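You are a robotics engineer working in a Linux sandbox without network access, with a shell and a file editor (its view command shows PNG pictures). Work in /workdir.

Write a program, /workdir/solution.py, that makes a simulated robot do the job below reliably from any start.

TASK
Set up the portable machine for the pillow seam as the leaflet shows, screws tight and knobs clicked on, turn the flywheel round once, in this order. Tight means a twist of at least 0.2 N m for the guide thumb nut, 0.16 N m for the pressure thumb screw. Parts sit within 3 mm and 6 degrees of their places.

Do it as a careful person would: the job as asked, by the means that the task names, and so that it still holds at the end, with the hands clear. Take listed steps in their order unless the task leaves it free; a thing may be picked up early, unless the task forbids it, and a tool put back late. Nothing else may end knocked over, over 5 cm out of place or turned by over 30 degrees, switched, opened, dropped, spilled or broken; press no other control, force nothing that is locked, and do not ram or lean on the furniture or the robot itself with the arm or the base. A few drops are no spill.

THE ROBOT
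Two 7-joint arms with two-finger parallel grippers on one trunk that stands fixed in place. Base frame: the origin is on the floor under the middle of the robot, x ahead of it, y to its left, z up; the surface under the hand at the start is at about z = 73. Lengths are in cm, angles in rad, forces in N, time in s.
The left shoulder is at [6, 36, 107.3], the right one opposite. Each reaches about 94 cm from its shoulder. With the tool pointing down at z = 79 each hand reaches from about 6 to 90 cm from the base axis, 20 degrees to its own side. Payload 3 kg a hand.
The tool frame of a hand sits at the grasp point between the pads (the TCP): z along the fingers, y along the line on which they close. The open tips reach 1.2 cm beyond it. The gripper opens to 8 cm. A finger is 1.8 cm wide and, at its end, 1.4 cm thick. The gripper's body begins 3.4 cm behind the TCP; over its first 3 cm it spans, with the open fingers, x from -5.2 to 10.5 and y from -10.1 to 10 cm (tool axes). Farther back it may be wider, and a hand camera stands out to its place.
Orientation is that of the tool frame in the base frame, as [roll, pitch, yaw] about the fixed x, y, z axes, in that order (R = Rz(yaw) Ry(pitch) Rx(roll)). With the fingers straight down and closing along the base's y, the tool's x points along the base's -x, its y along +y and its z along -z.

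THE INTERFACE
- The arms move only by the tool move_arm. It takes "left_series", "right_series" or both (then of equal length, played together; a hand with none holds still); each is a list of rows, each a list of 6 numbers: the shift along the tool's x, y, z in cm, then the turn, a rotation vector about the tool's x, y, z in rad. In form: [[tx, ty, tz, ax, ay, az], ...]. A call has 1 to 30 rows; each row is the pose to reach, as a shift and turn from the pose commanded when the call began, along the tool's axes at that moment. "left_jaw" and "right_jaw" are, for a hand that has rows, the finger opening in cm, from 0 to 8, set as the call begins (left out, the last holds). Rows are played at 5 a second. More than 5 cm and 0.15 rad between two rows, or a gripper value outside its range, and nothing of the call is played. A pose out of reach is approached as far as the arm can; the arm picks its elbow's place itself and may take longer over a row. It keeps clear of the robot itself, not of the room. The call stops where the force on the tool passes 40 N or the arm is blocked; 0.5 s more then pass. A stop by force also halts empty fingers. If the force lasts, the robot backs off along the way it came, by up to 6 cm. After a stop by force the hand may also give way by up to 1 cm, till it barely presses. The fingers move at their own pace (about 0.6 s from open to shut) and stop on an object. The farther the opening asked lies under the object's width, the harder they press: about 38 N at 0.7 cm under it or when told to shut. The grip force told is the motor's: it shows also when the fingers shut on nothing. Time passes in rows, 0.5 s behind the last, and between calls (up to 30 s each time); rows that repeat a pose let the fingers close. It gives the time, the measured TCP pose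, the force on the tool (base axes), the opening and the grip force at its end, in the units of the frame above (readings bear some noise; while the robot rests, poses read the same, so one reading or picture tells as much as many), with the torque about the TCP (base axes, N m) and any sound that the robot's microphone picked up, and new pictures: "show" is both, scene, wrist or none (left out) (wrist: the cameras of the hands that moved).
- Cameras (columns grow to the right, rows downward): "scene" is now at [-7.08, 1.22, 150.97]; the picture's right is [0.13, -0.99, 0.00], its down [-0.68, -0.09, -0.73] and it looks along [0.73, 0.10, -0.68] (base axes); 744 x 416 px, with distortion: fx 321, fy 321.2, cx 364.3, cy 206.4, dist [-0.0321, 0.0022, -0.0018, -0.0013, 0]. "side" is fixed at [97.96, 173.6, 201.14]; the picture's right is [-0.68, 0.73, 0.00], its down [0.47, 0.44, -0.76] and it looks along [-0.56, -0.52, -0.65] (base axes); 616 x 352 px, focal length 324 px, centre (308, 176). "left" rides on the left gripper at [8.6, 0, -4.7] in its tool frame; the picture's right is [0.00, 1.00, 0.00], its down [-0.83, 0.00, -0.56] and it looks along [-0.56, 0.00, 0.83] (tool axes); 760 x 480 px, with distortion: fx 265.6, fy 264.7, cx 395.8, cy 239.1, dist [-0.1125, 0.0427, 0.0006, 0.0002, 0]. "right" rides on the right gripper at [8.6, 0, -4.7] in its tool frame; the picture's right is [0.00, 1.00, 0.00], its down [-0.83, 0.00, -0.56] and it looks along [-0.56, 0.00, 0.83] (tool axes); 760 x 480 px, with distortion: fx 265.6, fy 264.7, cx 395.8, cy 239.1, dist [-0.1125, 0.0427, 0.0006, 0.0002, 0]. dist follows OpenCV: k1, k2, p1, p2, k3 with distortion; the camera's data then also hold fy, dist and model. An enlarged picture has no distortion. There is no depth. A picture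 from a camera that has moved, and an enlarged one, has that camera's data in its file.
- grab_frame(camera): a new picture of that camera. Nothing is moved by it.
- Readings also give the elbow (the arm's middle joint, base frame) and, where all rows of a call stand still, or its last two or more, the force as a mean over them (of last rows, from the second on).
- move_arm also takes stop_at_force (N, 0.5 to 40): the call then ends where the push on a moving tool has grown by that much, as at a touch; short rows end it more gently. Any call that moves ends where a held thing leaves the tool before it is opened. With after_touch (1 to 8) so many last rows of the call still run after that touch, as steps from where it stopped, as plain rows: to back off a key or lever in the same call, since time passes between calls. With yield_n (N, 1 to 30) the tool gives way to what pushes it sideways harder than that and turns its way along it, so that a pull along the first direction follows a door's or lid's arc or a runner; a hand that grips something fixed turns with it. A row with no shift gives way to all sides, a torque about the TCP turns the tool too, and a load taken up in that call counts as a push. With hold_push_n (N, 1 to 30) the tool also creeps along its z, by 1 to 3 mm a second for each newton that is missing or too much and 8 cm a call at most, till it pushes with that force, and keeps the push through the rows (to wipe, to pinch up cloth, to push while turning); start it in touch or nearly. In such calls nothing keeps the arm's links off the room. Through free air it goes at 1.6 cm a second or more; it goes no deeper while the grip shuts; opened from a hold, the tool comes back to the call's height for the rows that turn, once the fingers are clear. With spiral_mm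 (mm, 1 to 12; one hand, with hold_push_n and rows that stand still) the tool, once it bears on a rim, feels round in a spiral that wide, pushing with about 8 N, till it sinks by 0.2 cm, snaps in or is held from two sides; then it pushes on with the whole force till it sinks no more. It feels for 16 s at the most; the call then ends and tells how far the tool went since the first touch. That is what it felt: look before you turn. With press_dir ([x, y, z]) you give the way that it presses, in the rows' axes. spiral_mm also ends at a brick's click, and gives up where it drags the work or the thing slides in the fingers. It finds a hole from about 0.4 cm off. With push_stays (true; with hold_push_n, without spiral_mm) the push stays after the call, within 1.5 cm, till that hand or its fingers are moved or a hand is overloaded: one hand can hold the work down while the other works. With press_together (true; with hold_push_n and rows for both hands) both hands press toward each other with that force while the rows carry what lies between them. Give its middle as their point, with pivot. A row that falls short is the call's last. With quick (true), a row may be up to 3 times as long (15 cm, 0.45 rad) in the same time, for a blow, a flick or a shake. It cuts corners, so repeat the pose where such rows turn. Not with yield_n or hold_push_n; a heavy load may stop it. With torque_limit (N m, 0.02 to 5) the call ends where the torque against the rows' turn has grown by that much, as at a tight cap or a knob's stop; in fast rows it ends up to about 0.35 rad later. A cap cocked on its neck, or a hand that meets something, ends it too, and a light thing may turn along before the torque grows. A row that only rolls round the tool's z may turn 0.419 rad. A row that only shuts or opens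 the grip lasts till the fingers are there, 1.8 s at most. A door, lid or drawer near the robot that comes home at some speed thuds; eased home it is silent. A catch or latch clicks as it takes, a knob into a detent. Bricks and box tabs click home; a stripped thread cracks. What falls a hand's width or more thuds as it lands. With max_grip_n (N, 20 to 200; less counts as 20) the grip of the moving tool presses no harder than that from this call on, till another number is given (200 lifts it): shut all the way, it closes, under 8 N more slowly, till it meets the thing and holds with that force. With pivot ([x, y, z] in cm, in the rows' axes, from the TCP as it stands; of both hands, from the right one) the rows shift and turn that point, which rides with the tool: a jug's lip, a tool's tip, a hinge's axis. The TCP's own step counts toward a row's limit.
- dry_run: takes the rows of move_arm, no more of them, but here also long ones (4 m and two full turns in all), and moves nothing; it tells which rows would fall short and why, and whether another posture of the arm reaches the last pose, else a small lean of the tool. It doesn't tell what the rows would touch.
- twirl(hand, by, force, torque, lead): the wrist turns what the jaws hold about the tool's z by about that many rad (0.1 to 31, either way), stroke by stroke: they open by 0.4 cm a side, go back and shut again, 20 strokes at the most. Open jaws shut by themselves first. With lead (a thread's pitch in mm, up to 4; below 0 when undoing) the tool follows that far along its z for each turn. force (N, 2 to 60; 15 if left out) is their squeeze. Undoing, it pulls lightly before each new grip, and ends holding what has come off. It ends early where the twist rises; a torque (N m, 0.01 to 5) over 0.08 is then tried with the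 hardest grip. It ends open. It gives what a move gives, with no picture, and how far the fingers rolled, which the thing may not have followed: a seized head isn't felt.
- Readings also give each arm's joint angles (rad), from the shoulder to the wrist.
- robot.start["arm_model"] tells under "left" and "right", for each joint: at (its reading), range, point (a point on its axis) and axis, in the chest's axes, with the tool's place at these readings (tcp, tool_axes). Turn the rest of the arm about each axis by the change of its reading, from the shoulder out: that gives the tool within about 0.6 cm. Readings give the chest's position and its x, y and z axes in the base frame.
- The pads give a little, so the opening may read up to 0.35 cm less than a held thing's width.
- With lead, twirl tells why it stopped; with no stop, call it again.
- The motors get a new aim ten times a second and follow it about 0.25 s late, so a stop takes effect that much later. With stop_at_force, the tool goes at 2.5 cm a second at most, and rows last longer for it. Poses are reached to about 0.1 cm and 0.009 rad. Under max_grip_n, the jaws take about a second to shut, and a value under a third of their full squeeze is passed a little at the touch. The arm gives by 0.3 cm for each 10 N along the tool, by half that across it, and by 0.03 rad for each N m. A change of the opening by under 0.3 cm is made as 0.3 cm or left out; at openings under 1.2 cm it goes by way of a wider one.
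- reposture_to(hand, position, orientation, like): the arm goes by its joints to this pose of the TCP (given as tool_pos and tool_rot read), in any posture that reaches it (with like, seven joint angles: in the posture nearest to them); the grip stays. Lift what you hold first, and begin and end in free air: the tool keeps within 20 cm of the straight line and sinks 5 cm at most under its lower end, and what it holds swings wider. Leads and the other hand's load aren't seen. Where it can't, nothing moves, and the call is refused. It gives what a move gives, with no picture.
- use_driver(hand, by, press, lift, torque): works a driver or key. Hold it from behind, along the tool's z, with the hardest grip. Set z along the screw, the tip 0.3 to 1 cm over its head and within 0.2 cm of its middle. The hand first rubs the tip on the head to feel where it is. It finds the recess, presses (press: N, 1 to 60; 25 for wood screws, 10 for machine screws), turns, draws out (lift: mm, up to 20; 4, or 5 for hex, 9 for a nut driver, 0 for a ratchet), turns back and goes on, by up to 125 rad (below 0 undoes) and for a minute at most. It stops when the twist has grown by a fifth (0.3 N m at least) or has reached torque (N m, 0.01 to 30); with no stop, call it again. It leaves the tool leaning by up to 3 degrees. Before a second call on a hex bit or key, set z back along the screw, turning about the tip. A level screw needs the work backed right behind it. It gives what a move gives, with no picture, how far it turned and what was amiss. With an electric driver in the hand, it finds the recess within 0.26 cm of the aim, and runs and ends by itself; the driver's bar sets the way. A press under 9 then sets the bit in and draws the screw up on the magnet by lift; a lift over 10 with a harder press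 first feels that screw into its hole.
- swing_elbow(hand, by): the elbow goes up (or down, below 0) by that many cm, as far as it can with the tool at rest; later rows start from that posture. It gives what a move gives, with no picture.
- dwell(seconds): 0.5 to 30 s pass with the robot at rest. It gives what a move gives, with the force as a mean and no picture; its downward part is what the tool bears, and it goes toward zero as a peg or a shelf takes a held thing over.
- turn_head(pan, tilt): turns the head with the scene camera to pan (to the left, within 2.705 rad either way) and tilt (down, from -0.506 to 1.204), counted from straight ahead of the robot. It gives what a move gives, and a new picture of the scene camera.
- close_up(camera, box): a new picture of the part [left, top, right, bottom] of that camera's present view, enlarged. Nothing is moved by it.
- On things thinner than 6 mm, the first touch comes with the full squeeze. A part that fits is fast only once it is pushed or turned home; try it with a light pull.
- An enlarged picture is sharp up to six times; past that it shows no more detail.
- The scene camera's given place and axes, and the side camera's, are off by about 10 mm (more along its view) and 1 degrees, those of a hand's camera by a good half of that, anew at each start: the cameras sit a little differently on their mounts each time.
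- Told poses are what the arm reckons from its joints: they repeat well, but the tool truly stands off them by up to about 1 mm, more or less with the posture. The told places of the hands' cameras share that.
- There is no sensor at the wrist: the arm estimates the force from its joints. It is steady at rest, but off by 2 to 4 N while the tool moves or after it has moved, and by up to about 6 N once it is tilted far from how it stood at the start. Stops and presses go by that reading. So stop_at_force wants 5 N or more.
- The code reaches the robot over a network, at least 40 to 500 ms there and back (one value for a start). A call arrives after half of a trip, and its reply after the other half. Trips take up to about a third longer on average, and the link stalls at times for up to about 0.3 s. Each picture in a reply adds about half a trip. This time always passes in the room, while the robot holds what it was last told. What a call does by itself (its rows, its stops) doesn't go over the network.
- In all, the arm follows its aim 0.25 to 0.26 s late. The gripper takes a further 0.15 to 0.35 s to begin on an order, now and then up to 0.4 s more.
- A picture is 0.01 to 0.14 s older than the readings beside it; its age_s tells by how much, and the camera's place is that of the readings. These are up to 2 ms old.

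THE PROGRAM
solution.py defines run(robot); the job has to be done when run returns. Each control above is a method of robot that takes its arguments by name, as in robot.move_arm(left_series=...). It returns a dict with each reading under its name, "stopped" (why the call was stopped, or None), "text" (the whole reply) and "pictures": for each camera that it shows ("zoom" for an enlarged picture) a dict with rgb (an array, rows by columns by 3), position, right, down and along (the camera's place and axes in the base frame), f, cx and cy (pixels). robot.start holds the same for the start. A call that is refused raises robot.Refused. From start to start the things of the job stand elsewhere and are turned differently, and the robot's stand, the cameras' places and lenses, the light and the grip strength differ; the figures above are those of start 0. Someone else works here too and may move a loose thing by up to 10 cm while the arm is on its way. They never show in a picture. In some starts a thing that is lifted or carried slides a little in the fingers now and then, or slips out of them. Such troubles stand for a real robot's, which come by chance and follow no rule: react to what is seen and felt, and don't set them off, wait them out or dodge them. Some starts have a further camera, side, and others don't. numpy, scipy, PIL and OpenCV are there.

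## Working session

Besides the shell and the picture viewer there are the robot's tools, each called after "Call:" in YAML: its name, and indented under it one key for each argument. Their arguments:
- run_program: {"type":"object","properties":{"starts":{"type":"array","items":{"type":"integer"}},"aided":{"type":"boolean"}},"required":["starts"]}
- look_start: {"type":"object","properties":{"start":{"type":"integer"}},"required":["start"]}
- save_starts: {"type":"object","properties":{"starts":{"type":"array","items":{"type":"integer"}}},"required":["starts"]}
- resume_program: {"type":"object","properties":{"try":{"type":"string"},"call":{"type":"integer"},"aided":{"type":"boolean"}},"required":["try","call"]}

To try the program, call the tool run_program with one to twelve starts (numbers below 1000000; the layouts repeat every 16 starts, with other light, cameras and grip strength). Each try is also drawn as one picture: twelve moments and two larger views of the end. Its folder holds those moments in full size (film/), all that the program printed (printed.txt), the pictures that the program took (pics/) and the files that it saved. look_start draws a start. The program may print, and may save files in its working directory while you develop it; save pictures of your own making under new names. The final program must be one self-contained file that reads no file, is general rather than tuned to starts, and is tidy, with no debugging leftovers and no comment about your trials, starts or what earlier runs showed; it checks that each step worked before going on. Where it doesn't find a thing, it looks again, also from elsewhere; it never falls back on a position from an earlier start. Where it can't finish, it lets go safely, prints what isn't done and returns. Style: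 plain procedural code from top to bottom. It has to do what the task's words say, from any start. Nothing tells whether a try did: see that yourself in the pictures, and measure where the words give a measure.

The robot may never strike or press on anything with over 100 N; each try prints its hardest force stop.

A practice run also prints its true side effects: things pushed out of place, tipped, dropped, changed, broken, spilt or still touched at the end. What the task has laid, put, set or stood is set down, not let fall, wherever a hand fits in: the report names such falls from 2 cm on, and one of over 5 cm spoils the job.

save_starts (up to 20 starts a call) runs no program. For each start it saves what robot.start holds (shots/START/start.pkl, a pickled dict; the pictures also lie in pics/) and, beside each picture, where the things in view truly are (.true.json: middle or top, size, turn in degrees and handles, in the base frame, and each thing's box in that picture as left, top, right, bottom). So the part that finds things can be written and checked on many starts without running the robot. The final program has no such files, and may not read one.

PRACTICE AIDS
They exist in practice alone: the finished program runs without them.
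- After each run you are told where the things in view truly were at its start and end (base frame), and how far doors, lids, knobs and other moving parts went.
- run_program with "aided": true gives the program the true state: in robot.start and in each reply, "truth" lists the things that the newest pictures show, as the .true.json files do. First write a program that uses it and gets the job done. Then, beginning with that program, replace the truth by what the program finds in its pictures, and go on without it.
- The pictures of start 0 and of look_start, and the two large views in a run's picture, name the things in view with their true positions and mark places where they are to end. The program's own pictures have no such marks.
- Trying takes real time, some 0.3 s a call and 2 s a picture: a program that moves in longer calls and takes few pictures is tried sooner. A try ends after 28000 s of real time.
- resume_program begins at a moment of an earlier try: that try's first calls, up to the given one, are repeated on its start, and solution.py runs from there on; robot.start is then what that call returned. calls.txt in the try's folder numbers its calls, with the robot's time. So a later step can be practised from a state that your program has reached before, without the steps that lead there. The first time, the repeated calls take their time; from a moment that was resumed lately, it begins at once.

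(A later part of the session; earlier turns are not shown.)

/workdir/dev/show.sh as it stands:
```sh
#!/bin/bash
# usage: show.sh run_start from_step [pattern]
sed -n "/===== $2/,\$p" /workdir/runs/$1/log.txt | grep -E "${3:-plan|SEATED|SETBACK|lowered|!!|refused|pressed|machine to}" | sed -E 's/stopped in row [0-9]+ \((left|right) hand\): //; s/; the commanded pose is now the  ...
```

```bash
cd /workdir && wc -l src/*.py && cat src/60_work.py
```

```text
    94 src/10_head.py
   119 src/20_shapes.py
    86 src/22_models.py
    52 src/24_steps.py
    88 src/30_camera.py
    65 src/32_fit.py
   300 src/34_find.py
   148 src/40_arm.py
   375 src/42_plan.py
   150 src/50_move.py
    85 src/52_survey.py
   552 src/60_work.py
    55 src/90_run.py
  2169 total
# ---------------------------------------------------------------- handling

def refit_machine(views, spot):
    """Corrects the machine's pose by what the views show of it, and of the knobs on it, round a spot."""
    machine, firm = now.poses["machine"], ["machine", *(name for name in now.fitted if "knob" in name)]
    shapes = [shape for name in firm for shape in placed(SHAPES[name], inverse(machine) @ now.poses[name])]
    fits = [fit(shapes, machine, views, (0.5, 0.5, 0.05, 0.03, 0.03, 0.7), machine @ frame(spot), reaches, known_shapes(*firm), 9)
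            for reaches in ((0.2, 0.12, 0.06), (0.5, 0.25, 0.12, 0.06))]
    pose, share = max(fits, key=lambda entry: entry[1])
    log("machine %.2f" % share, to_twist(inverse(machine @ frame(spot)) @ pose @ frame(spot)) * DEG, err("machine", pose, spot))  # DEBUG
    keep(views[-1:], "machine", pose)  # DEBUG
    if share < 0.3:
        raise Setback("the machine is not where it was", "machine")
    place_machine(pose)


def around(pose, radius):
    return pose[:3, 3] + radius * np.array(list(product((-1, 1), (-1, 1), (-0.3, 0.5))))


def refit_part(name, expected, views):
    """Corrects the pose of a part that the hand is coming down on, unless it is hidden by now."""
    if len(views) > 1 and in_sight(views[-1], carry(now.poses[name], skin(name)), known_shapes(name)).mean() < 0.25:
        return
    kept, new = fit_part(name, now.poses[name], views, FLAT), fit_resting(name, now.poses[name], views)
    pose = new[0] if new[1] > kept[1] + 0.08 else kept[0]
    sure = agreement(name, pose, views[-1:])
    log("seen %.2f" % sure, pose[:3, 3] - now.poses[name][:3, 3], err(name, pose)); keep(views[-1:], name, pose)  # DEBUG
    if sure < 0.4 or length(pose[:3, 3] - expected[:3, 3]) > 1:
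        raise Setback(f"the {name} is not where it was")
    now.poses[name] = kept_on_floor(name, pose)


def come_down_on(name, approach):
    """Brings the fingers to a thing, looking at it on the way."""
    hand, grip, views = approach.hand, inverse(approach.part) @ approach.tool, []
    offsets = approach.offsets or (4 * UP,)
    now.poses[name], now.aim = approach.part, approach.tool
    travel(hand, approach.top, approach.posture)
    go(hand, shifted(approach.tool, offsets[-1] + 7 * UP), jaw=approach.opening)
    for route in (offsets[::-1], [0.5 * UP], None):
        if name == "machine":
            views.append(look(hand))
            refit_machine(views, (*HANDLE.at, 20))
        else:
            views.append(look_at(hand, carry(now.poses[name], skin(name))))
            refit_part(name, approach.part, views)
        if route:
            now.way_back[hand] = [shifted(now.poses[name] @ grip, offset) for offset in offsets]
            go(hand, *[shifted(now.poses[name] @ grip, offset) for offset in route], stop_at_force=12)
    settle(hand, shifted(now.poses[name] @ grip, 0.5 * UP))
    if not move(hand, shifted(tool(hand), -0.5 * UP), step=0.1, stop_at_force=8):
        go(hand, shifted(tool(hand), 0.05 * UP))
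    now.handled.add(name)


def close_on(name, approach):
    come_down_on(name, approach)
    now.load = grip_part(name, now.poses[name], approach)
    del now.poses[name]


def grip_part(name, pose, approach):
    """Shuts the fingers on the thing at this pose, and returns it as a load."""
    set_jaw(approach.hand, 0, {"machine": HARDEST, "felt": 20}.get(name, 40))
    held = inverse(tool(approach.hand)) @ pose
    held[1, 3] -= (held @ inverse(approach.part) @ approach.tool)[1, 3]
    load = SimpleNamespace(name=name, hand=approach.hand, held=held, width=approach.width, opening=approach.opening,
                           stays=False, troubles=0)
    log("gripped", opening(load.hand), approach.width)  # DEBUG
    if not holds(load):
        set_jaw(load.hand, max(load.opening, opening(load.hand) + 2))
        raise Setback(f"the fingers missed the {name}")
    return load


def holds(load):
    return abs(opening(load.hand) + 0.1 - load.width) < 0.35


def check_grip():
    if not holds(now.load):
        raise Setback(f"the {now.load.name} is not in the fingers")


def load_pose():
    return tool(now.load.hand) @ now.load.held


def refit_load(view):
    """Looks how the part now sits in the fingers. Returns how sure that is.

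    One view tells little about depth, so only a clear slide counts.
    """
    check_grip()
    load, view = now.load, SimpleNamespace(**{**vars(view), "load": []})
    axes, others = frame(view.tool[:3, 3], yaw_of(view.tool @ frame(yaw=90))), known_shapes(load.name)
    firm = fit(SHAPES[load.name], load_pose(), [view], (0.005, 0.02, 0.1, 2, 0.003, 0.003), axes, (0.3, 0.15, 0.08), others)
    slid = fit(SHAPES[load.name], load_pose(), [view], (0.005, 0.5, 0.5, 10, 0.003, 0.003), axes, (0.8, 0.5, 0.3, 0.15, 0.08), others)
    pose, sure = slid if slid[1] > max(firm[1] + 0.1, 0.55) else firm
    log("in hand %.2f %.2f" % (firm[1], slid[1]), to_twist(inverse(view.tool) @ pose @ inverse(load.held))[::2] * DEG[::2], err(load.name, pose)); keep([view], load.name, pose)  # DEBUG
    load.held = inverse(view.tool) @ pose
    return sure


def let_go(wider=None):
    load = now.load
    now.poses[load.name] = load_pose()
    set_jaw(load.hand, wider or load.opening)
    now.load = None


def lower(pose, axis=UP):
    """Lowers the load gently along an axis toward a pose, till it bears on something. Returns how far above the pose it is."""
    hand = now.load.hand
    depth = load_pose()[2, 3] - pose[2, 3] + 0.15
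    move(hand, shifted(tool(hand), -depth * axis), step=0.18, stop_at_force=7)
    log("lowered", load_pose()[:3, 3] - pose[:3, 3], now.readings[hand + "_ft_force"], err(now.load.name, load_pose()))  # DEBUG
    return load_pose()[2, 3] - pose[2, 3]


def carry_to(approach, height):
    """Carries the load to this height over the approach's way in, keeping it low if the arm's posture allows."""
    withdraw(approach.hand)
    offsets, now.aim = (0 * UP, *approach.offsets), approach.tool
    way_in = [shifted(approach.tool, offset) for offset in (offsets[-1] + height * UP, *offsets[::-1])]
    route = safe_route(way_in)
    log("route", None if route is None else (route[[0, -1], 2, 3] - now.table, len(route)))  # DEBUG
    if route is None:
        travel(approach.hand, approach.top, approach.posture)
    else:
        go(approach.hand, *route, step=2.6)
    go(approach.hand, way_in[0], step=3)
    log("posture", joints(approach.hand), follow(approach.hand, way_in[:1] * 3, approach.posture)[0][-1])  # DEBUG


def set_down(approach):
    hand, name = approach.hand, now.load.name
    carry_to(approach, 3)
    refit_load(look_at(hand, carry(load_pose(), skin(name))))
    last = approach.part @ inverse(now.load.held)
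    now.way_back[hand] = [shifted(last, offset) for offset in approach.offsets or (4 * UP,)]
    go(hand, *[shifted(last, offset) for offset in (*approach.offsets[::-1], 0.7 * UP)], stop_at_force=12)
    lower(approach.part)
    let_go(approach.opening)
    now.poses[name] = approach.part


def pick_up(name, approach):
    close_on(name, approach)
    withdraw(approach.hand)
    refit_load(look_at(approach.hand, carry(load_pose(), skin(name))))


def move_machine():
    """Turns the machine so that its front faces the robot, unless it stands well as it is."""
    last, shut_in = choose_machine_place()
    if np.allclose(last, now.poses["machine"]):
        return
    for name in shut_in:
        now.subject = name
        take, put = plan_fetch(name, last)
        pick_up(name, take)
        set_down(put)
    now.subject = "machine"
    take, path = plan_machine_move(last, TRAVEL) or (None, None)
    if not take:
        raise Setback("there is no room to turn the machine")
    log("machine to", last[:3, 3], yaw_of(last), path[0, 2, 3] - now.table)  # DEBUG
    close_on("machine", take)
    del now.way_back[take.hand]
    tools = path @ inverse(now.load.held)
    go(take.hand, shifted(tool(take.hand), (tools[0, 2, 3] - take.tool[2, 3]) * UP), step=0.5)
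    check_grip()
    go(take.hand, *shifted(tools, tool(take.hand)[:3, 3] - tools[0, :3, 3]), step=1.5, turn_rad=0.09)
    check_grip()
    move(take.hand, shifted(tool(take.hand), (last[2, 3] - path[0, 2, 3]) * UP), step=0.3)
    let_go(8)
    now.poses["machine"] = frame((*now.poses["machine"][:2, 3], now.table), yaw_of(now.poses["machine"]))
    views = []
    for _ in range(2):
        go(take.hand, shifted(tool(take.hand), 7.5 * UP))
        views.append(look(take.hand))
    now.poses["machine"], share = fit(SHAPES["machine"], now.poses["machine"], views, (1, 1, 0.05, 0.01, 0.01, 3), None, (1.0, 0.5, 0.25))
    log("machine set %.2f" % share, err("machine"))  # DEBUG
    if share < 0.3:
        raise Setback("the machine is not where it was set")


def refit_pin(views):
    """The pose of the spool pin, which may lean a little, going also by what is on it."""
    foot, stack = seat_of("pin"), [name for name in ("pin", *ON_PIN) if name in now.fitted]
    shapes = [shape for name in stack for shape in placed(SHAPES[name], inverse(foot) @ seat_of(name))]
    pose, sure = fit(shapes, foot, views, (0.1, 0.1, 0.1, 2, 2, 0.01), None, (0.5, 0.25, 0.12, 0.06), known_shapes(*stack))
    log("pin %.2f" % sure, to_twist(inverse(foot) @ pose) * DEG, err("pin", pose)); keep(views[-1:], "pin", pose)  # DEBUG
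    if sure < 0.2:
        raise Setback("the pin does not stand in its place")
    return pose


def line_up(target, views):
    """Looks at the load and its seat, which is target in the machine's frame.

    Returns the load's pose just over the seat, and the axis along which it then goes down.
    """
    name, hand, way = now.load.name, now.load.hand, STEPS[now.load.name]
    views.append(look_at(hand, np.vstack([carry(load_pose(), skin(name)), around(seat_of(name), 3.2)])))
    views[-1].sure = refit_load(views[-1])
    unseen = len(views) > 1 and max(view.sure for view in views[-3:]) < 0.5
    if unseen or length(to_twist(now.load.held @ now.load.grip)[3:]) > 0.3:
        raise Setback(f"the {name} has turned in the fingers")
    refit_machine(views, way.seat)
    pose, axis = now.poses["machine"] @ target, UP
    if name in ON_PIN:
        pin = refit_pin(views)
        pose[:3, 3], axis = carry(pin, np.subtract(way.seat, STEPS["pin"].seat)), pin[:3, 2]
    return shifted(pose, way.rise * axis), axis


def aim_for(pose):
    """The tool's pose that puts the load at this one. A round part's small lean is left as it is."""
    load = now.load
    exact = pose @ inverse(load.held)
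    if is_round(load.name) and length(to_twist(inverse(exact) @ load.planned)[3:]) < 0.1:
        return shifted(load.planned, pose[:3, 3] - (load.planned @ load.held)[:3, 3])
    return exact


def hover(pose):
    """Brings the load exactly to a pose."""
    hand = now.load.hand
    go(hand, aim_for(pose), stop_at_force=10)
    settle(hand, shifted(tool(hand), pose[:3, 3] - load_pose()[:3, 3]))


def press(force, **options):
    """Presses the load straight down and eases off again."""
    hand = now.load.hand
    move(hand, *[tool(hand)] * 8, hold_push_n=force, press_dir=(-UP @ tool(hand)[:3, :3]).tolist(), **options)
    log("pressed", force, load_pose()[:3, 3] - seat_of(now.load.name)[:3, 3], now.readings[hand + "_ft_force"], (now.readings["stopped"] or "")[29:55], [l[-22:] for l in now.readings["text"].splitlines() if not l.startswith(("left", "right", "chest", "head", "time", "truth", "stop"))], on_machine(now.load.name))  # DEBUG
    ease(hand)


def send_home(axis):
    """Lowers the load onto its seat, feeling for it if need be. Returns whether it got there.

    A push fit is then pressed till it clicks, and a threaded part lightly onto the start of its thread.
    """
    way = STEPS[now.load.name]
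    end = shifted(seat_of(now.load.name), way.sinks * UP)
    gap = lower(end, axis)
    if gap > way.short and way.feel:
        press(8, spiral_mm=3.5)
        gap = lower(end, axis)
    if gap > max(way.short, 0.22):
        return False
    if way.push or way.runs:
        press(way.push or 6)
    return not way.push or now.load.name in now.clicked


def side_view(pose):
    """The tool's pose turned about the load, so that the camera sees the seat from the side; if there is room for it."""
    load, shapes = now.load, obstacles()
    pivot = frame((pose @ load.held)[:3, 3])
    for yaw in (65, -65, 40, -40):
        path = np.array([pivot @ frame(yaw=part * yaw) @ inverse(pivot) @ pose for part in np.linspace(0, 1, 7)])
        postures, margin = follow(load.hand, path, joints(load.hand))
        if margin > 0.2 and min(np.min(hand_room(path, load.opening, shapes)), *forearm_room(load.hand, postures, shapes)) > 1.5:
            return [path[-1]]
    return []


def seat(approach):
    """Carries the load to its seat, lines it up by sight and sends it home."""
    name, hand, way = now.load.name, approach.hand, STEPS[now.load.name]
    target = inverse(now.poses["machine"]) @ shifted(approach.part, -way.sinks * UP)
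    now.load.planned, now.load.grip = approach.tool, inverse(approach.part) @ approach.tool
    axes, level = now.poses["machine"][:3, :3], unit(approach.tool[:3, :3].T * (1, 1, 0))
    aside = axes @ way.away - way.peek * level[2]
    now.clicked.discard(name)
    carry_to(approach, way.overview)
    over = shifted(now.poses["machine"] @ target, way.rise * UP)
    for trial in TRIALS:
        high, views = shifted(aim_for(over), aside + way.overview * UP), []
        for station in [*(() if any(way.away) else side_view(high)), high, None]:
            go(hand, *([shifted(aim_for(over), aside + UP)] if station is None else [high, station]), step=3)
            over, axis = line_up(target, views)
        now.way_back[hand] = [shifted(aim_for(over), axes[:, :count] @ way.away[:count]) for count in range(4)]
        go(hand, *now.way_back[hand][::-1], stop_at_force=10)
        over, axis = line_up(target, views)
        hover(shifted(over, trial @ level[:2]))
        now.load.stays = send_home(axis) or not move(hand, aim_for(over), step=0.5, stop_at_force=14)
        if now.load.stays:
            return
        withdraw(hand)
    raise Setback(f"the {name} does not go home")


def release_twist(hand, width):
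    """Opens the fingers with the arm at rest. Returns the clockwise twist, in N m, that they had held."""
    held = now.readings[hand + "_ft_torque"][2]
    set_jaw(hand, width, HARDEST)
    return held - now.readings[hand + "_ft_torque"][2]


def tighten_nut(hand):
    """Runs the nut down in strokes with a leaning hand, as the machine's arm leaves no room for an upright one.

    Near the end of the thread the strokes get shorter, for a deeper and steeper grip.
    """
    axis, proofs = frame(tool(hand)[:3, 3]), 0
    move(hand, axis @ frame(yaw=-20) @ inverse(axis) @ tool(hand), torque_limit=0.5)
    set_jaw(hand, 3.3)
    for _ in range(90):
        near_end = now.run_down > NUT_TURNS * 360
        yaws, tilt, tip, pace = ((20, -15), 21, -0.3, 0.06) if near_end else ((38, -22), 31, -0.05, 0.13)
        first, last = (seat_of("nut") @ make_grip(0, (0, 0), 90 + yaw, tilt, tip)[0] for yaw in yaws)
        go(hand, first, turn_rad=0.145)
        set_jaw(hand, 0, HARDEST)
        check_grip()
        through = move(hand, last, turn_rad=pace, torque_limit=0.5) or "torque" not in now.readings["stopped"]
        twist = release_twist(hand, 3.3)
        log("stroke %.2f" % twist, now.readings[hand + "_ft_force"], on_machine("nut"), TRUTH and TRUTH["machine"]["centre"], TRUTH and TRUTH["machine"]["yaw"], through)  # DEBUG
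        now.run_down += yaws[0] - yaws[1]
        proofs += near_end and (twist > TIGHT["nut"] + 0.04 or not through)
        if proofs == 4:
            return
    raise Setback("the nut does not come tight")


def tighten_screw(hand):
    """Twirls the screw down. If the fingers slip short of the twist first asked for, a smaller margin will do."""
    for margin in (0.09, 0.09, 0.09, 0.07, 0.05, 0.04, 0.03):
        reply = call("twirl", hand=hand, by=31, lead=1, torque=TIGHT["screw"] + margin, force=20)
        log([l for l in reply["text"].splitlines() if not l.startswith(("left", "right", "chest", "head", "time", "truth"))], reply[hand + "_ft_torque"], on_machine("screw"))  # DEBUG
        if "torque" in (reply["stopped"] or ""):
            return
        if "nothing" in (reply["stopped"] or ""):
            break
    raise Setback("the screw does not come tight")


def fasten():
    """Tightens the load on its seat if it has a thread, lets go of it and looks whether it sits well."""
    name, hand, way = now.load.name, now.load.hand, STEPS[now.load.name]
    if name == "nut":
        tighten_nut(hand)
    if name == "screw":
        tighten_screw(hand)
    if name == "bobbin":    # the fingertips are in the well, where they have no room to open wide
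        set_jaw(hand, way.width + 0.25)
        go(hand, shifted(tool(hand), 0.4 * UP))
    let_go()
    way_back = now.way_back.pop(hand)
    go(hand, shifted(tool(hand), (way.rise - way.sinks + 0.3) * UP), step=1)
    views = [look_at(hand, carry(seat_of(name), skin(name)))]
    go(hand, *way_back[1:], shifted(way_back[-1], way.overview * UP), step=2)
    views.append(look_at(hand, np.vstack([carry(seat_of(name), skin(name)), around(seat_of(name), 3.2)])))
    refit_machine(views[1:], way.seat)
    home = shifted(seat_of(name), -way.runs * UP)
    pose, sure = fit(SHAPES[name], home, views, (0.12, 0.12, 0.4, 5, 5, 5), None, (0.4, 0.2, 0.1, 0.08), known_shapes(name))
    log("SEATED", name, "%.2f" % sure, to_twist(inverse(home) @ pose) * DEG, "true", on_machine(name)); keep(views, name, pose)  # DEBUG
    if sure < 0.2 or not is_seated(name, pose):
        raise Setback(f"the {name} does not sit in its place")
    if way.push and name not in now.clicked:
        raise Setback(f"the {name} has not clicked")


def wheel_mark(view):
    """The angle of the pale mark on the flywheel's face, from the top toward the front."""
    angles = np.arange(0, 360, 2)
    spokes = np.c_[0 * angles, -np.sin(np.radians(angles)), np.cos(np.radians(angles))]
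    points = np.add(WHEEL, (1.15, 0, 0)) + spokes * np.reshape([1.4, 1.7, 2.0, 2.3], (-1, 1, 1))
    red = np.median(sample(view.image, project(view, carry(now.poses["machine"], points)))[..., 0], 0)
    peak = np.mean([np.roll(red, n) for n in range(-2, 3)], 0) - np.maximum(np.roll(red, 8), np.roll(red, -8))
    return angles[peak.argmax()]


def turn_flywheel():
    """Takes the flywheel by its rim and turns its top toward the front in strokes, till its mark has come round.

    The hand gives way as it turns, so that it does not drag the machine about.
    """
    approach = plan_flywheel()
    if not approach:
        raise Setback("no hand reaches the flywheel")
    hand, now.aim, views, rolled = approach.hand, approach.tool, [], STROKE
    park(hand)
    travel(hand, approach.top, approach.posture)
    for part in (1, 0.5, 0):
        go(hand, shifted(now.poses["machine"] @ approach.first, part * approach.out), jaw=8, stop_at_force=12)
        now.way_back[hand] = [shifted(now.poses["machine"] @ approach.first, approach.out)]
        views.append(look_at(hand, around(now.poses["machine"] @ approach.first, 5)))
        refit_machine(views, WHEEL)
    first = now.poses["machine"] @ approach.first
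    now.mark = wheel_mark(views[-1]) if now.mark is None else now.mark
    for _ in range(8):
        mark = wheel_mark(look_at(hand, around(tool(hand), 4)))
        gained = (mark - now.mark + 120) % 360 - 120
        log("wheel", mark, now.turned + gained, now.readings[hand + "_ft_force"], now.readings[hand + "_ft_torque"])  # DEBUG
        if not -25 < gained < rolled + 35:
            raise Setback("the mark on the flywheel can't be followed")
        now.turned, now.mark = now.turned + gained, mark
        if now.turned >= 363:
            return rise(hand)
        set_jaw(hand, 0, 25)
        if abs(opening(hand) - 6.15) > 0.4:
            set_jaw(hand, 8)
            raise Setback("the fingers missed the flywheel")
        rolled = min(STROKE, 372 - now.turned)
        move(hand, tool(hand) @ frame(yaw=-rolled), turn_rad=0.1, torque_limit=0.9, yield_n=4)
        log("turned", opening(hand), now.readings[hand + "_ft_force"], tool(hand)[:3, 3] - first[:3, 3], err("machine", None, WHEEL))  # DEBUG
        set_jaw(hand, 8)
        go(hand, shifted(first, np.clip(tool(hand)[:3, 3] - first[:3, 3], -0.5, 0.5)))
    raise Setback("the flywheel does not turn round")


def hand_over(give, receive):
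    """Passes the load to the other hand in the air."""
    name, grip, views = now.load.name, inverse(receive.part) @ receive.tool, []
    carry_to(give, 0)
    swing_to(receive.hand, receive.top, receive.posture)
    now.way_back = {way.hand: [shifted(way.tool, way.offsets[0])] for way in (give, receive)}
    go(give.hand, give.part @ inverse(now.load.held), step=2)
    pose, giver = load_pose(), placed(hand_shapes(give.width), tool(give.hand))
    for back in (16, 6, 2.5):
        go(receive.hand, pose @ grip @ frame(-back * UP), jaw=receive.opening, step=2.5)
        views.append(look_at(receive.hand, carry(pose, skin(name))))
        pose, sure = fit(SHAPES[name], pose, views, (0.25, 0.25, 0.25, 2, 2, 2), None, (0.5, 0.25, 0.12), giver)
        log("offered %.2f" % sure, pose[:3, 3] - load_pose()[:3, 3], err(name, pose)); keep(views[-1:], name, pose)  # DEBUG
    if sure < 0.25:
        raise Setback(f"the {name} is not where the {give.hand} hand should hold it")
    go(receive.hand, pose @ grip, step=0.3, stop_at_force=10)
    taken = grip_part(name, pose, receive)
    log("both", now.readings["left_ft_force"], now.readings["right_ft_force"])  # DEBUG
    set_jaw(give.hand, give.opening)
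    now.load = taken
    withdraw(give.hand)
    withdraw(receive.hand)
    park(give.hand)


def set_upright(name):
    """Stands a part up again. A round one on its side is tipped up by one hand; others pass from hand to hand."""
    if is_round(name) and now.poses[name][2, 2] > -0.5:
        take, put = plan_move(name, all_round_grips(name), leans=(0, 12))
        log("plan up", name, descr(take), descr(put))  # DEBUG
        pick_up(name, take)
    else:
        take, give, receive = plan_handover(name)
        log("plan over", name, descr(take), descr(give), descr(receive))  # DEBUG
        pick_up(name, take)
        hand_over(give, receive)
        put = plan_put_aside()
    set_down(put)


def drag(name):
    """Draws a part into the open under the shut fingertips."""
    approach = plan_drag(name)
    hand, approach.opening = approach.hand, 0
    come_down_on(name, approach)
    del now.way_back[hand]
    move(hand, *[tool(hand)] * 5, shifted(tool(hand), approach.offsets[1] - approach.offsets[0]), step=0.4,
         hold_push_n=7, press_dir=(-UP @ tool(hand)[:3, :3]).tolist())
    go(hand, shifted(tool(hand), UP))


def bring_into_open(name):
    """Moves a part that can't be handled where it lies. One on its side is laid with its top toward the robot."""
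    try:
        take, put = plan_move(name, all_round_grips(name, 1), lambda pose: 10 - 8 * pose[0, 2], (None,))
    except NoWay:
        log("plan drag", name)  # DEBUG
        return drag(name)
    log("plan clear", name, descr(take), descr(put))  # DEBUG
    pick_up(name, take)
    set_down(put)


def take_at_seat(name):
    """Grips a part that is on its seat but not yet fast, and pushes it home if it is a push fit."""
    takes = seat_approaches(name, seating_grips(name), now.poses[name][2, 3] - seat_of(name)[2, 3])
    if not takes:
        raise Setback(f"no hand reaches the {name}")
    close_on(name, max(takes.values(), key=lambda take: take.merit))
    now.load.stays = True
    if STEPS[name].push:
        press(STEPS[name].push + 6)
        now.clicked.add(name)


def transfer(name):
    """Fits a part, or else sets it down where it can be taken anew for that. Returns whether it is fitted."""
    take, put, direct = plan_transfer(name)
    log("plan", name, descr(take), descr(put), direct)  # DEBUG
    pick_up(name, take)
    if direct:
        seat(put)
        fasten()
    else:
        set_down(put)
    return direct


def bring_to_seat(name):
    """Does the next thing that a part needs on its way to its seat. Returns whether it is then fast there."""
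    way, pose = STEPS[name], now.poses[name]
    if is_seated(name, pose):
        if way.push or way.runs:
            take_at_seat(name)
            fasten()
        return True
    try:
        if pose[2, 2] > 0.7 or name == "pin":
            return transfer(name)
        set_upright(name)
    except NoWay:
        bring_into_open(name)
    find_again(name)
    return False


def mount(name):
    if not any(bring_to_seat(name) for _ in range(7)):
        raise Setback(f"no grip on the {name} suits its place")
    now.poses[name] = shifted(seat_of(name), -STEPS[name].runs * UP)
    now.fitted.append(name)


def free_hands():
    """Sets down whatever is held, unless it is on its seat, and takes the hands up.

    A load that can't be brought to a free spot is set down where it is.
    """
    load = now.load
    if load and holds(load) and not load.stays:
        load.troubles += 1
        if load.name == "machine":
            move(load.hand, shifted(tool(load.hand), (now.table - load_pose()[2, 3]) * UP), step=0.3)
        elif load.troubles > 2:
            lower(frame((now.table - 3) * UP))
        else:
            park(other(load.hand))
            set_down(plan_put_aside())
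    if now.load:
        let_go()
    for hand in HANDS:
        rise(hand)
```

```bash
cd /workdir && cat src/10_head.py src/24_steps.py src/90_run.py src/50_move.py src/52_survey.py
```

```text
"""Sets up the portable sewing machine for the pillow seam, as the leaflet shows.

Lengths are in cm and angles in degrees unless a name says otherwise. A pose is a 4 x 4 matrix.
"""
from functools import cache
from itertools import combinations, compress, product
from types import SimpleNamespace

import cv2
import numpy as np
from scipy.optimize import least_squares
from scipy.spatial import cKDTree
from scipy.spatial.transform import Rotation

HANDS = ("left", "right")
UP = np.array([0.0, 0.0, 1.0])

# What the program knows at present; run() fills it in.
now = SimpleNamespace()


class Setback(Exception):
    """A step did not go as planned. A second argument, "machine", says that the machine has to be found anew."""


class NoWay(Setback):
    """No way was found to handle a part where it lies."""


# ---------------------------------------------------------------- poses

def frame(position=(0, 0, 0), yaw=0, pitch=0, roll=0):
    pose = np.eye(4)
    pose[:3, :3] = Rotation.from_euler("xyz", [roll, pitch, yaw], degrees=True).as_matrix()
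    pose[:3, 3] = position
    return pose


def pointing_down(position, yaw=0, tilt=0):
    """A tool pose. The camera looks toward yaw, and tilt swings the fingertips that way."""
    return frame(position, yaw, 180 - tilt)


def from_twist(twist):
    pose = np.eye(4)
    pose[:3, :3] = Rotation.from_rotvec(twist[3:]).as_matrix()
    pose[:3, 3] = twist[:3]
    return pose


def to_twist(pose):
    return np.r_[pose[:3, 3], Rotation.from_matrix(pose[:3, :3]).as_rotvec()]


def inverse(pose):
    return np.linalg.inv(pose)


def carry(pose, points):
    return (pose[:3, :3] @ np.reshape(points, (-1, 3)).T + pose[:3, 3:]).T.reshape(np.shape(points))


def shifted(pose, offset):
    pose = pose.copy()
    pose[..., :3, 3] += offset
    return pose


def yaw_of(pose):
    return np.degrees(np.arctan2(pose[1, 0], pose[0, 0]))


def angles_of(pose):
    """Roll, pitch and yaw in rad."""
    yaw = yaw_of(pose)
    rest = frame(yaw=-yaw) @ pose
    return np.array([np.arctan2(-rest[1, 2], rest[1, 1]), np.arctan2(-rest[2, 0], rest[0, 0]), np.radians(yaw)])


def length(vectors):
    return np.sqrt(np.einsum("...i,...i", vectors, vectors))


def unit(vectors):
    return vectors / (length(vectors)[..., None] + 1e-12)


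def between(first, last, step, turn_rad):
    """Evenly spaced poses after first, up to last."""
    twist = to_twist(inverse(first) @ last)
    count = int(np.ceil(max(length(twist[:3]) / step, length(twist[3:]) / turn_rad, 1)))
    return [first @ from_twist(twist * (i + 1) / count) for i in range(count)]


def step(seat, width, tips, tilts=(0,), at=(0, 0), rise=1.2, away=(0, 0, 0), sinks=0.0, short=0.22, feel=True,
         push=0, runs=0.0, peek=0.0, facing=90, other=None):
    """How a part is held and fitted.

    seat: its foot on the machine. width: across the grip. tips: heights of the fingertips over its foot, the best
    first. tilts: leans of the hand that fit in at the seat. at: the spot between the fingers. rise: the height over
    the seat at which it clears what it goes on. away: whence it is brought there. sinks: how far it slides home by
    itself once the fingers have met the machine. short: how much higher it may stop and yet have found its seat.
    feel: whether it may be rubbed about to find it. push: the force that clicks it home. runs: how far it runs down
    its thread. peek: how far the hand draws back to see past it. facing: the hand's yaw on it. other: width, at,
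    facing and tip of a further grip.
    """
    overview = 7 if any(away) else 3.5      # from this much higher the seat is looked at
    return SimpleNamespace(**locals())


FRONT = (0, -5, 1)
STEPS = {
    "case": step((*WELL, 3.95), 3.4, (0.8,), (34,), rise=1.7, away=FRONT, sinks=0.55, short=0.5, feel=False),
    "bobbin": step((*WELL, 4.1), 2.04, (0.6,), (34,), rise=1.55, away=FRONT, sinks=0.6, short=0.3),
    "plate": step((-9.34, -1.55, 5.3), 5.6, (-0.1, 0.08), (34, 31), (0, -1.9), 0.78, (-1.2, -6, 0), 0.1),
    "cover": step((*WELL, 5.3), 2.14, (0.98,), (34,), rise=0.85, away=FRONT),
    "guide": step((-4.85, -2.64, 5.3), 4.45, (0.15,), (22, 30), (0.92, -2.2), 2.95, FRONT, 0.55, other=(2.72, (1.0, -2.2), 0, 0.15)),
    "nut": step((*STUD, 6.8), 2.56, (0.3,), (28,), rise=1.45, away=FRONT, short=0.5, runs=0.5),
    "extension": step((-15.6, 0, 1.5), 4.26, (3.1,), (20, 28), (0, -2.0), 4.2, (-2, -4, 0), 1.2),
    "width knob": step((*WIDTH, 20.5), 3.16, (0.25,), (0, 15), short=0.55, push=28),
    "tension knob": step((*TENSION, 20.5), 3.16, (0.25,), (0, 15), short=0.55, push=28),
    "screw": step((*PRESSURE, 21.33), 2.56, (0.35,), rise=0.8, short=0.14, runs=0.78),
    "spare bobbin": step((*WINDER, 20.8), 2.04, (0.1,), (0, 15), rise=2.0),
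    "pin": step((*STUB, 20.5), 0.6, (2.9,), (0, 15, 25), short=0.68, push=28, other=(2.36, (0, 0), 90, 0.15)),
    "felt": step((*STUB, 21.65), 3.18, (-0.4, 0.08), (-35, -40), rise=6.2, short=4.5, feel=False, peek=3.3),
    "spool": step((*STUB, 22.03), 2.6, (2.9,), (0, 15), rise=5.8, short=1.0),
    "cap": step((*STUB, 26.55), 2.92, (0.2,), (0, 15), rise=1.3, short=0.4, feel=False, push=28),
}
ON_PIN = ("felt", "spool", "cap")
STANDS = [(x, -4.8, 5.3) for x in (4, 7, 1.5)]    # places on the bed where the pin is stood up; the hand's camera hangs in front
SEARCH_ORDER = ("extension", "spool", "cap", "width knob", "tension knob", "felt", "spare bobbin", "case", "cover", "plate",
                "guide", "bobbin", "pin", "nut", "screw")    # the plainest to see first
REVERSIBLE = ("bobbin", "spare bobbin", "felt", "spool")    # either end may be up
HANDLE = step(None, 6.18, (17.1,), (0, 12, -12), (4.5, 1.9), facing=0)    # the machine is carried by its arm
# Where a part is tried on its seat, one after the other: toward the hand's camera, and sideways.
TRIALS = (0, 0), (-0.18, 0), (0.15, 0), (-0.05, 0.13), (-0.05, -0.13), (-0.35, 0)
NUT_TURNS = 6    # the length of the nut's thread
TIGHT = {"nut": 0.2, "screw": 0.16}    # N m
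HARDEST = 200   # no limit to the grip
GIVE = (0.015, 0.015, 0.028)    # how far the arm gives for each newton
SLACK = 0.7     # the fingers open at least this much wider than a part
STROKE = 93     # the flywheel is turned by this much with one grip
PARKED = {"left": (32, 64), "right": (36, -34)}    # where a hand waits while the other works
TRAVEL = 34     # the hands cross the table at this height


# ---------------------------------------------------------------- the job

def begin(robot):
    vars(now).update(robot=robot, tools={}, table=73.0, poses={}, load=None, first={}, way_back={},
                     fitted=[], handled=set(), clicked=set(), subject=None, aim=None, failed=[], run_down=0, mark=None, turned=0,
                     mount_error=dict.fromkeys(HANDS, frame()), tool_error=dict.fromkeys(HANDS, frame()),
                     wood=dict.fromkeys(HANDS, np.zeros(3)))
    note_readings(robot.start)
    now.arms = {hand: read_arm(robot.start, hand) for hand in HANDS}
    for hand in HANDS:
        picture = robot.start["pictures"][hand]
        view = make_view(picture, hand, 8)
        now.first[hand] = SimpleNamespace(mount=inverse(tool(hand)) @ view.told, lens=view.lens,
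                                          dist=np.array(picture.get("dist", [0.0] * 5)), size=np.array(view.image.shape[1::-1]))


def carry_out(task):
    """Does one step of the job. After a setback it frees the hands, looks again and tries anew. Returns whether it worked."""
    part = now.subject = task if task in STEPS else None
    lost, now.aim, now.failed = [part] if part and part not in now.poses else [], None, []
    for _ in range(10):
        try:
            free_hands()
            while lost:
                find_again(lost[0])
                del lost[0]
            now.subject = part
            {"survey": survey, "machine": move_machine, "flywheel": turn_flywheel}.get(task, lambda: mount(task))()
            return True
        except (Setback, now.robot.Refused) as setback:
            print(f"{task}: {setback.args[0]}")
            log("SETBACK", setback)  # DEBUG
            now.failed += [now.aim] * (now.aim is not None)
            now.aim = None
            lost = [name for name in ("machine", *STEPS) if name in (*setback.args, *lost, now.subject)]
    return False


def run(robot):
    if not restore(robot): begin(robot)  # DEBUG
    # FINAL begin(robot)
    tasks = ["survey", "machine", *STEPS, "flywheel"]
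    # FINAL while tasks and carry_out(tasks[0]):
    while tasks and (checkpoint(tasks[0]) or carry_out(tasks[0])):  # DEBUG
        del tasks[0]
    try:
        free_hands()
        for hand in HANDS:
            park(hand)
    except (Setback, robot.Refused) as setback:
        print(f"The hands are not clear: {setback.args[0]}")
    print(f"Not done: {', '.join(tasks)}." if tasks else "The machine is set up and its flywheel turned round once.")
    final_look()  # DEBUG


# ---------------------------------------------------------------- moving and looking

def call(control, **arguments):
    reply = getattr(now.robot, control)(**arguments)
    now.calls += 1  # DEBUG
    if "left_tool_pos" in reply:
        note_readings(reply)
        if now.load and "snap" in (reply.get("heard") or ""):
            now.clicked.add(now.load.name)
        if control != "move_arm" and reply.get("stopped"): log("!! stop", control, reply["stopped"][:90])  # DEBUG
        if reply.get("heard") or [k for k in reply if "reach" in k or "leant" in k]: log("!!", control, reply.get("heard"), [k for k in reply if "reach" in k or "leant" in k])  # DEBUG
    return reply


def note_readings(reply):
    now.readings = reply
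    for hand in HANDS:
        roll, pitch, yaw = np.degrees(reply[hand + "_tool_rot"])
        now.tools[hand] = frame(reply[hand + "_tool_pos"], yaw, pitch, roll) @ now.tool_error[hand]


def tool(hand):
    return now.tools[hand]


def joints(hand):
    return np.array(now.readings[hand + "_joint angles"])


def opening(hand):
    return now.readings[hand + "_grip_width"]


def move(hand, *poses, step=4.0, turn_rad=0.13, jaw=None, **options):
    """Moves the tool through the poses. Returns whether it got there without a stop."""
    start, told = tool(hand), inverse(now.tool_error[hand])
    path = [pose for first, last in zip((start,) + poses, poses) for pose in between(first, last, step, turn_rad)]
    path += [poses[-1]] * 2
    if jaw is not None:
        options[hand + "_jaw"] = float(np.clip(jaw, 0, 8))
    while path:
        rows, path = path[:30], path[30:]
        options[hand + "_series"] = [to_twist(inverse(start @ told) @ pose @ told).tolist() for pose in rows]
        if call("move_arm", **options)["stopped"]:
            log("stopped", now.readings["stopped"][11:60], now.readings[hand + "_ft_force"], "short by", rows[-1][:3, 3] - tool(hand)[:3, 3])  # DEBUG
            return False
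        start = rows[-1]
    return True


def go(hand, *poses, **options):
    if not move(hand, *poses, **options):
        raise Setback(now.readings["stopped"].split(";")[0])


def settle(hand, pose):
    """Takes out what is left between the tool's position and that of the pose."""
    for _ in range(3):
        left = pose[:3, 3] - tool(hand)[:3, 3]
        if length(left) > 0.035:
            go(hand, shifted(tool(hand), left))


def ease(hand):
    """Gives way to whatever still pushes on the tool."""
    force = np.array(now.readings[hand + "_ft_force"])
    if length(force) > 8:
        move(hand, shifted(tool(hand), force * GIVE))


def set_jaw(hand, width, force=40):
    """A stop by force halts the fingers, so the order is then given again."""
    if not any(move(hand, *[tool(hand)] * 3, jaw=width, max_grip_n=force) for _ in range(3)):
        raise Setback(f"the {hand} fingers are held up")


def withdraw(hand):
    """Takes the hand back out the way it came."""
    if hand in now.way_back:
        go(hand, *now.way_back.pop(hand), step=1.2)


def rise(hand):
    withdraw(hand)
    if height_of(tool(hand)) < TRAVEL - 3:
        go(hand, *way_up(hand), step=3)


def reposture(hand, pose, posture):
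    try:
        return call("reposture_to", hand=hand, position=pose[:3, 3].tolist(), like=posture.tolist(),
                    orientation=angles_of(pose).tolist())
    except now.robot.Refused:
        log("reposture refused", np.array(now.readings[hand + "_joint angles"]), posture)  # DEBUG
        return None


def swing_to(hand, pose, posture=None):
    """Takes the arm over the table, by its joints, to a pose at the travel height."""
    rise(hand)
    posture = postures_for(hand, pose[None])[0] if posture is None else posture
    if not reposture(hand, pose, posture):
        path = arm_frames(hand, np.linspace(joints(hand), posture, 10)[1:-1])[0]
        path[:, 2, 3] = np.maximum(path[:, 2, 3], pose[2, 3])
        go(hand, *path, pose)
        reposture(hand, pose, posture)
    if abs(now.readings[hand + "_joint angles"] - posture).max() > 0.15: log("swing off", now.readings[hand + "_joint angles"], posture, now.readings["stopped"])  # DEBUG
    if length(tool(hand)[:3, 3] - pose[:3, 3]) > 2:
        raise Setback(f"the {hand} hand met something on its way")


def park(hand):
    pose = pointing_down((*PARKED[hand], now.table + TRAVEL))
    if length(tool(hand)[:3, 3] - pose[:3, 3]) > 2:
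        swing_to(hand, pose)


def travel(hand, pose, posture=None):
    park(other(hand))
    swing_to(hand, pose, posture)


def look(hand, box=None):
    reply = call("close_up", camera=hand, box=box) if box else call("grab_frame", camera=hand)
    view = make_view(reply["pictures"]["zoom" if box else hand], hand, round(opening(hand), 1))
    view.tool = now.tools[hand] = view.told @ inverse(now.first[hand].mount) @ now.tool_error[hand]
    if now.load and now.load.hand == hand:
        view.load = placed(solids(now.load.name), now.load.held)
    return view


def look_at(hand, points):
    """An enlarged view of the points."""
    first = now.first[hand]
    seen = carry(inverse(tool(hand) @ first.mount @ now.mount_error[hand]), points)
    slopes = np.clip(seen[:, :2] / np.maximum(seen[:, 2:], 1), -1.5, 1.5)
    pixels = cv2.projectPoints(np.c_[slopes, np.ones(len(seen))], np.zeros(3), np.zeros(3), first.lens, first.dist)[0][:, 0]
    half = first.size / 2 * np.clip(np.max((np.ptp(pixels, axis=0) + 24) / first.size), 0.22, 1)
    centre = np.clip((pixels.min(0) + pixels.max(0)) / 2, half, first.size - half)
    return look(hand, np.r_[centre - half, centre + half].astype(int).tolist())


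def look_all_round(hand):
    """A whole view and four enlarged ones that tile it."""
    call("dwell", seconds=0.5)
    width, height = now.first[hand].size
    return [look(hand)] + [look(hand, [int(x * width), int(y * height), int((x + 0.4) * width), int((y + 0.4) * height)])
                           for x, y in product((0.12, 0.52), (0, 0.29))]


def look_over_bench(hand):
    """Views of the hand's half of the bench from five stations."""
    stations, side = [], 1 if hand == "left" else -1
    for x, y, yaw, tilt in ((56, 7, -20, -5), (62, 19, 70, -10), (68, 27, 0, -30), (62, 36, -80, 0), (52, 35, 0, 5)):
        travel(hand, pointing_down((x, 5 + side * y, now.table + TRAVEL + (2 if now.fitted else -1)), side * yaw, tilt))
        stations.append(look_all_round(hand))
    return stations


def search(name, stations, places, fallen, least):
    """Notes the part's pose if the stations' views show it at least that surely."""
    whole, tiles = [views[0] for views in stations], sum([views[1:] for views in stations], [])
    pose, sure = find_part(name, whole, tiles, places, fallen)
    log("found", name, "%.2f" % sure, err(name, pose))  # DEBUG
    if sure > least:
        now.poses[name] = pose
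    return sure > least


def lowest_level(heights):
    """The lowest height that many spots share."""
    company = np.sum(abs(heights[:, None] - heights) < 0.15, 1)
    lowest = heights[company > 0.3 * company.max()].min()
    return np.median(heights[abs(heights - lowest) < 0.4])


def survey():
    """Looks over the whole bench with both hands, calibrates their cameras and finds everything."""
    stations, spots = [], []
    for hand in HANDS:
        own = look_over_bench(hand)
        spots.append(calibrate(hand, [views[1:] for views in own]))
        balance_colours(hand, [views[0] for views in own])
        stations += own
    spots, whole = np.vstack(spots), [views[0] for views in stations]
    now.table = lowest_level(spots[abs(spots[:, 2] - now.table) < 2.5, 2])
    log("table", now.table, [to_twist(now.mount_error[h]) for h in HANDS])  # DEBUG
    for name in ("machine", "mat", *TRAYS, "basket"):
        pose, sure = find_large(name, whole)
        log("found", name, "%.2f" % sure, err(name, pose))  # DEBUG
        if sure > 0.25:
            now.poses[name] = pose
        elif name in ("machine", "mat"):
            raise Setback(f"the {name} is nowhere to be seen")
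    now.poses["wall"] = now.poses["mat"]
    now.poses["leaflet"] = find_leaflet(spots)
    for least, name in product((0.7, 0.5), SEARCH_ORDER):
        if name not in now.poses:
            search(name, stations, grid(*BENCH, 0.3), False, least)
    for hand in HANDS:
        centre_tool(hand, [view for view in whole if view.hand == hand])


def find_again(name):
    """Looks for a thing round where it was last seen, and then all over the bench."""
    stations, last = [], now.poses.get(name)
    if last is not None and name != "machine":
        x, y = now.poses.pop(name)[:2, 3]
        hand, places = HANDS[int(y < 0)], grid((x - 18, x + 18), (y - 18, y + 18), 0.3)
        for dx, dy, yaw in ((0, 7, 0), (0, -7, 0), (8, 0, 40), (-8, 0, -40)):
            shoulder = now.arms[hand].points[0, :2]
            stretch = (max(x + dx, 42), max(y + dy, now.poses["mat"][1, 3] - 64)) - shoulder
            travel(hand, pointing_down((*shoulder + stretch * min(1, 66 / length(stretch)), now.table + TRAVEL), yaw, -15))
            set_jaw(hand, 8)
            stations.append(look_all_round(hand))
            if len(stations) > 1 and search(name, stations, places, name in now.handled, 0.7):
                return
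    for hand in HANDS:
        stations += look_over_bench(hand)
    if name == "machine":
        pose, sure = find_large(name, [views[0] for views in stations])
        if sure > 0.25:
            return place_machine(pose)
    elif search(name, stations, grid(*BENCH, 0.3), True, 0.5):
        return
    raise Setback(f"the {name} is nowhere to be seen")


def place_machine(pose):
    """Notes the machine's pose, and with it those of the parts on it."""
    change = pose @ inverse(now.poses["machine"])
    for name in ("machine", *now.fitted):
        now.poses[name] = change @ now.poses[name]
```

```bash
cd /workdir && python3 dev/drops.py 044 2>&1 | cut -c1-260 | head -70; grep -n "in hand" runs/044_start167/printed.txt | head -0; dev/show.sh 044_start167 extension "in hand|Setback|setback|turned" | cut -c1-200 | head -40
```

```text
-- 044_start164
nut seat X288(left the tool) seat M366
pin mv mv X752(where it was) mv seat
-- 044_start165
nut seat M317 M319
-- 044_start166
-- 044_start167
nut seat M489
extension seat X555(in the fingers) seat X600(in the fingers) seat X642(in the fingers) seat X686(in the fingers) seat X731(in the fingers) seat X776(in the fingers) seat X821(in the fingers) seat X865(in the fingers) seat X910(in the fingers) seat X955(in the
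-- 044_start168
nut seat M328 M330
felt seat X903(not go home) seat
-- 044_start169
nut seat X287(left the tool) f305(0.85) seat
extension seat X515(left the tool) seat
screw mv X693(left the tool) mv seat
-- 044_start170
guide mv X263(left the tool) mv seat
felt seat X828(left the tool) seat
-- 044_start171
-- 044_start172
case mv seat X121(where it was) seat
nut seat M405 M407 M509 M510
screw mv seat X809(left the tool) f827(0.66) f843(0.76) over X847(where it was) over X881(left the tool) f899(0.42) f907(0.35) f915(0.24) f987(0.39) X987(to be seen) f1059(0.59) clear X1062(where it was) f0 f0 f1095(0.04) f1167(0.37) X1167(to be seen) f1239(0.
-- 044_start173
nut seat M312 M314 M317 M318 M329 M330 M336 M337
pin mv X708(left the tool) mv seat
[549 1154s] in hand 0.43 0.47 [-0.03 -0.02 -0.06] ERR [-0.4 -0.17 0.3] tilt 0/1
[553 1162s] in hand 0.39 0.40 [-0.01 0.01 -0.02] ERR [-0.39 -0.21 0.24] tilt 0/0
[555 1164s] in hand 0.46 0.39 [-0.01 0. 0.01] ERR [-0.29 -0.15 0.29] tilt 0/0
[555 1164s] SETBACK the extension has turned in the fingers
[559 1176s] in hand 0.49 0.49 [-0. -0. 0.04] ERR [-0.16 0.2 0.29] tilt 0/0
[594 1229s] in hand 0.48 0.43 [0.01 -0.02 -0.15] ERR [-0.18 0.13 0.19] tilt 1/1
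[598 1238s] in hand 0.40 0.41 [0.01 -0.01 -0.05] ERR [-0.31 -0.16 0.25] tilt 0/0
[600 1240s] in hand 0.42 0.41 [0.01 -0.01 0.01] ERR [-0.27 -0.18 0.23] tilt 0/0
[600 1240s] SETBACK the extension has turned in the fingers
[604 1253s] in hand 0.43 0.40 [0.01 -0.01 0.01] ERR [-0.12 0.21 0.24] tilt 0/0
[636 1302s] in hand 0.52 0.54 [0. -0.04 -0.12] ERR [-0.17 0.14 0.23] tilt 0/0
[640 1311s] in hand 0.42 0.39 [0.02 -0. 0.06] ERR [-0.3 -0.2 0.27] tilt 0/0
[642 1314s] in hand 0.46 0.41 [0.01 -0.01 -0.02] ERR [-0.34 -0.22 0.26] tilt 0/0
[642 1314s] SETBACK the extension has turned in the fingers
[646 1326s] in hand 0.51 0.51 [0.01 -0.01 0.04] ERR [-0.15 0.23 0.22] tilt 0/0
[680 1376s] in hand 0.52 0.53 [0. -0.03 -0.1] ERR [-0.24 0.18 0.23] tilt 1/0
[684 1386s] in hand 0.43 0.42 [0.02 -0. 0.05] ERR [-0.23 -0.22 0.19] tilt 0/0
[686 1388s] in hand 0.46 0.47 [0.01 -0.02 0.] ERR [-0.33 -0.14 0.2] tilt 0/0
[686 1388s] SETBACK the extension has turned in the fingers
[690 1400s] in hand 0.48 0.48 [0.01 -0.01 0.05] ERR [-0.15 0.16 0.24] tilt 0/0
[725 1452s] in hand 0.44 0.50 [0. -0.03 -0.12] ERR [-0.24 0.13 0.18] tilt 0/0
[729 1461s] in hand 0.43 0.42 [0.02 -0. 0.04] ERR [-0.24 -0.14 0.25] tilt 0/0
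[731 1464s] in hand 0.45 0.38 [0.01 -0.01 0.02] ERR [-0.27 -0.19 0.23] tilt 0/0
[731 1464s] SETBACK the extension has turned in the fingers
[735 1476s] in hand 0.50 0.49 [0.01 -0.02 0.] ERR [-0.13 0.17 0.28] tilt 0/0
[770 1527s] in hand 0.46 0.44 [-0. -0.04 -0.03] ERR [-0.15 0.19 0.24] tilt 1/1
[774 1537s] in hand 0.38 0.41 [0.01 -0. -0.03] ERR [-0.31 -0.15 0.26] tilt 0/1
[776 1539s] in hand 0.42 0.41 [0.01 -0.01 0.03] ERR [-0.31 -0.09 0.26] tilt 0/0
[776 1539s] SETBACK the extension has turned in the fingers
[780 1551s] in hand 0.43 0.42 [0.01 -0.01 0.05] ERR [-0.12 0.2 0.24] tilt 0/0
[815 1602s] in hand 0.50 0.51 [0. -0.04 -0.15] ERR [-0.14 0.16 0.21] tilt 0/0
[819 1611s] in hand 0.43 0.40 [0.02 -0. 0.01] ERR [-0.28 -0.19 0.25] tilt 0/0
[821 1614s] in hand 0.48 0.45 [0.01 -0.02 -0.01] ERR [-0.36 -0.14 0.21] tilt 0/0
[821 1614s] SETBACK the extension has turned in the fingers
[825 1626s] in hand 0.49 0.47 [0.01 -0.01 -0.04] ERR [-0.21 0.25 0.25] tilt 0/0
[859 1677s] in hand 0.42 0.47 [-0.01 -0.04 -0.14] ERR [-0.22 0.18 0.22] tilt 1/1
[863 1686s] in hand 0.41 0.40 [0.01 -0. 0.02] ERR [-0.31 -0.14 0.21] tilt 0/0
[865 1689s] in hand 0.45 0.41 [0.01 -0.01 0.] ERR [-0.32 -0.19 0.21] tilt 0/0
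[865 1689s] SETBACK the extension has turned in the fingers
[869 1700s] in hand 0.51 0.50 [0.01 -0.01 0.05] ERR [-0.17 0.21 0.21] tilt 0/0
```

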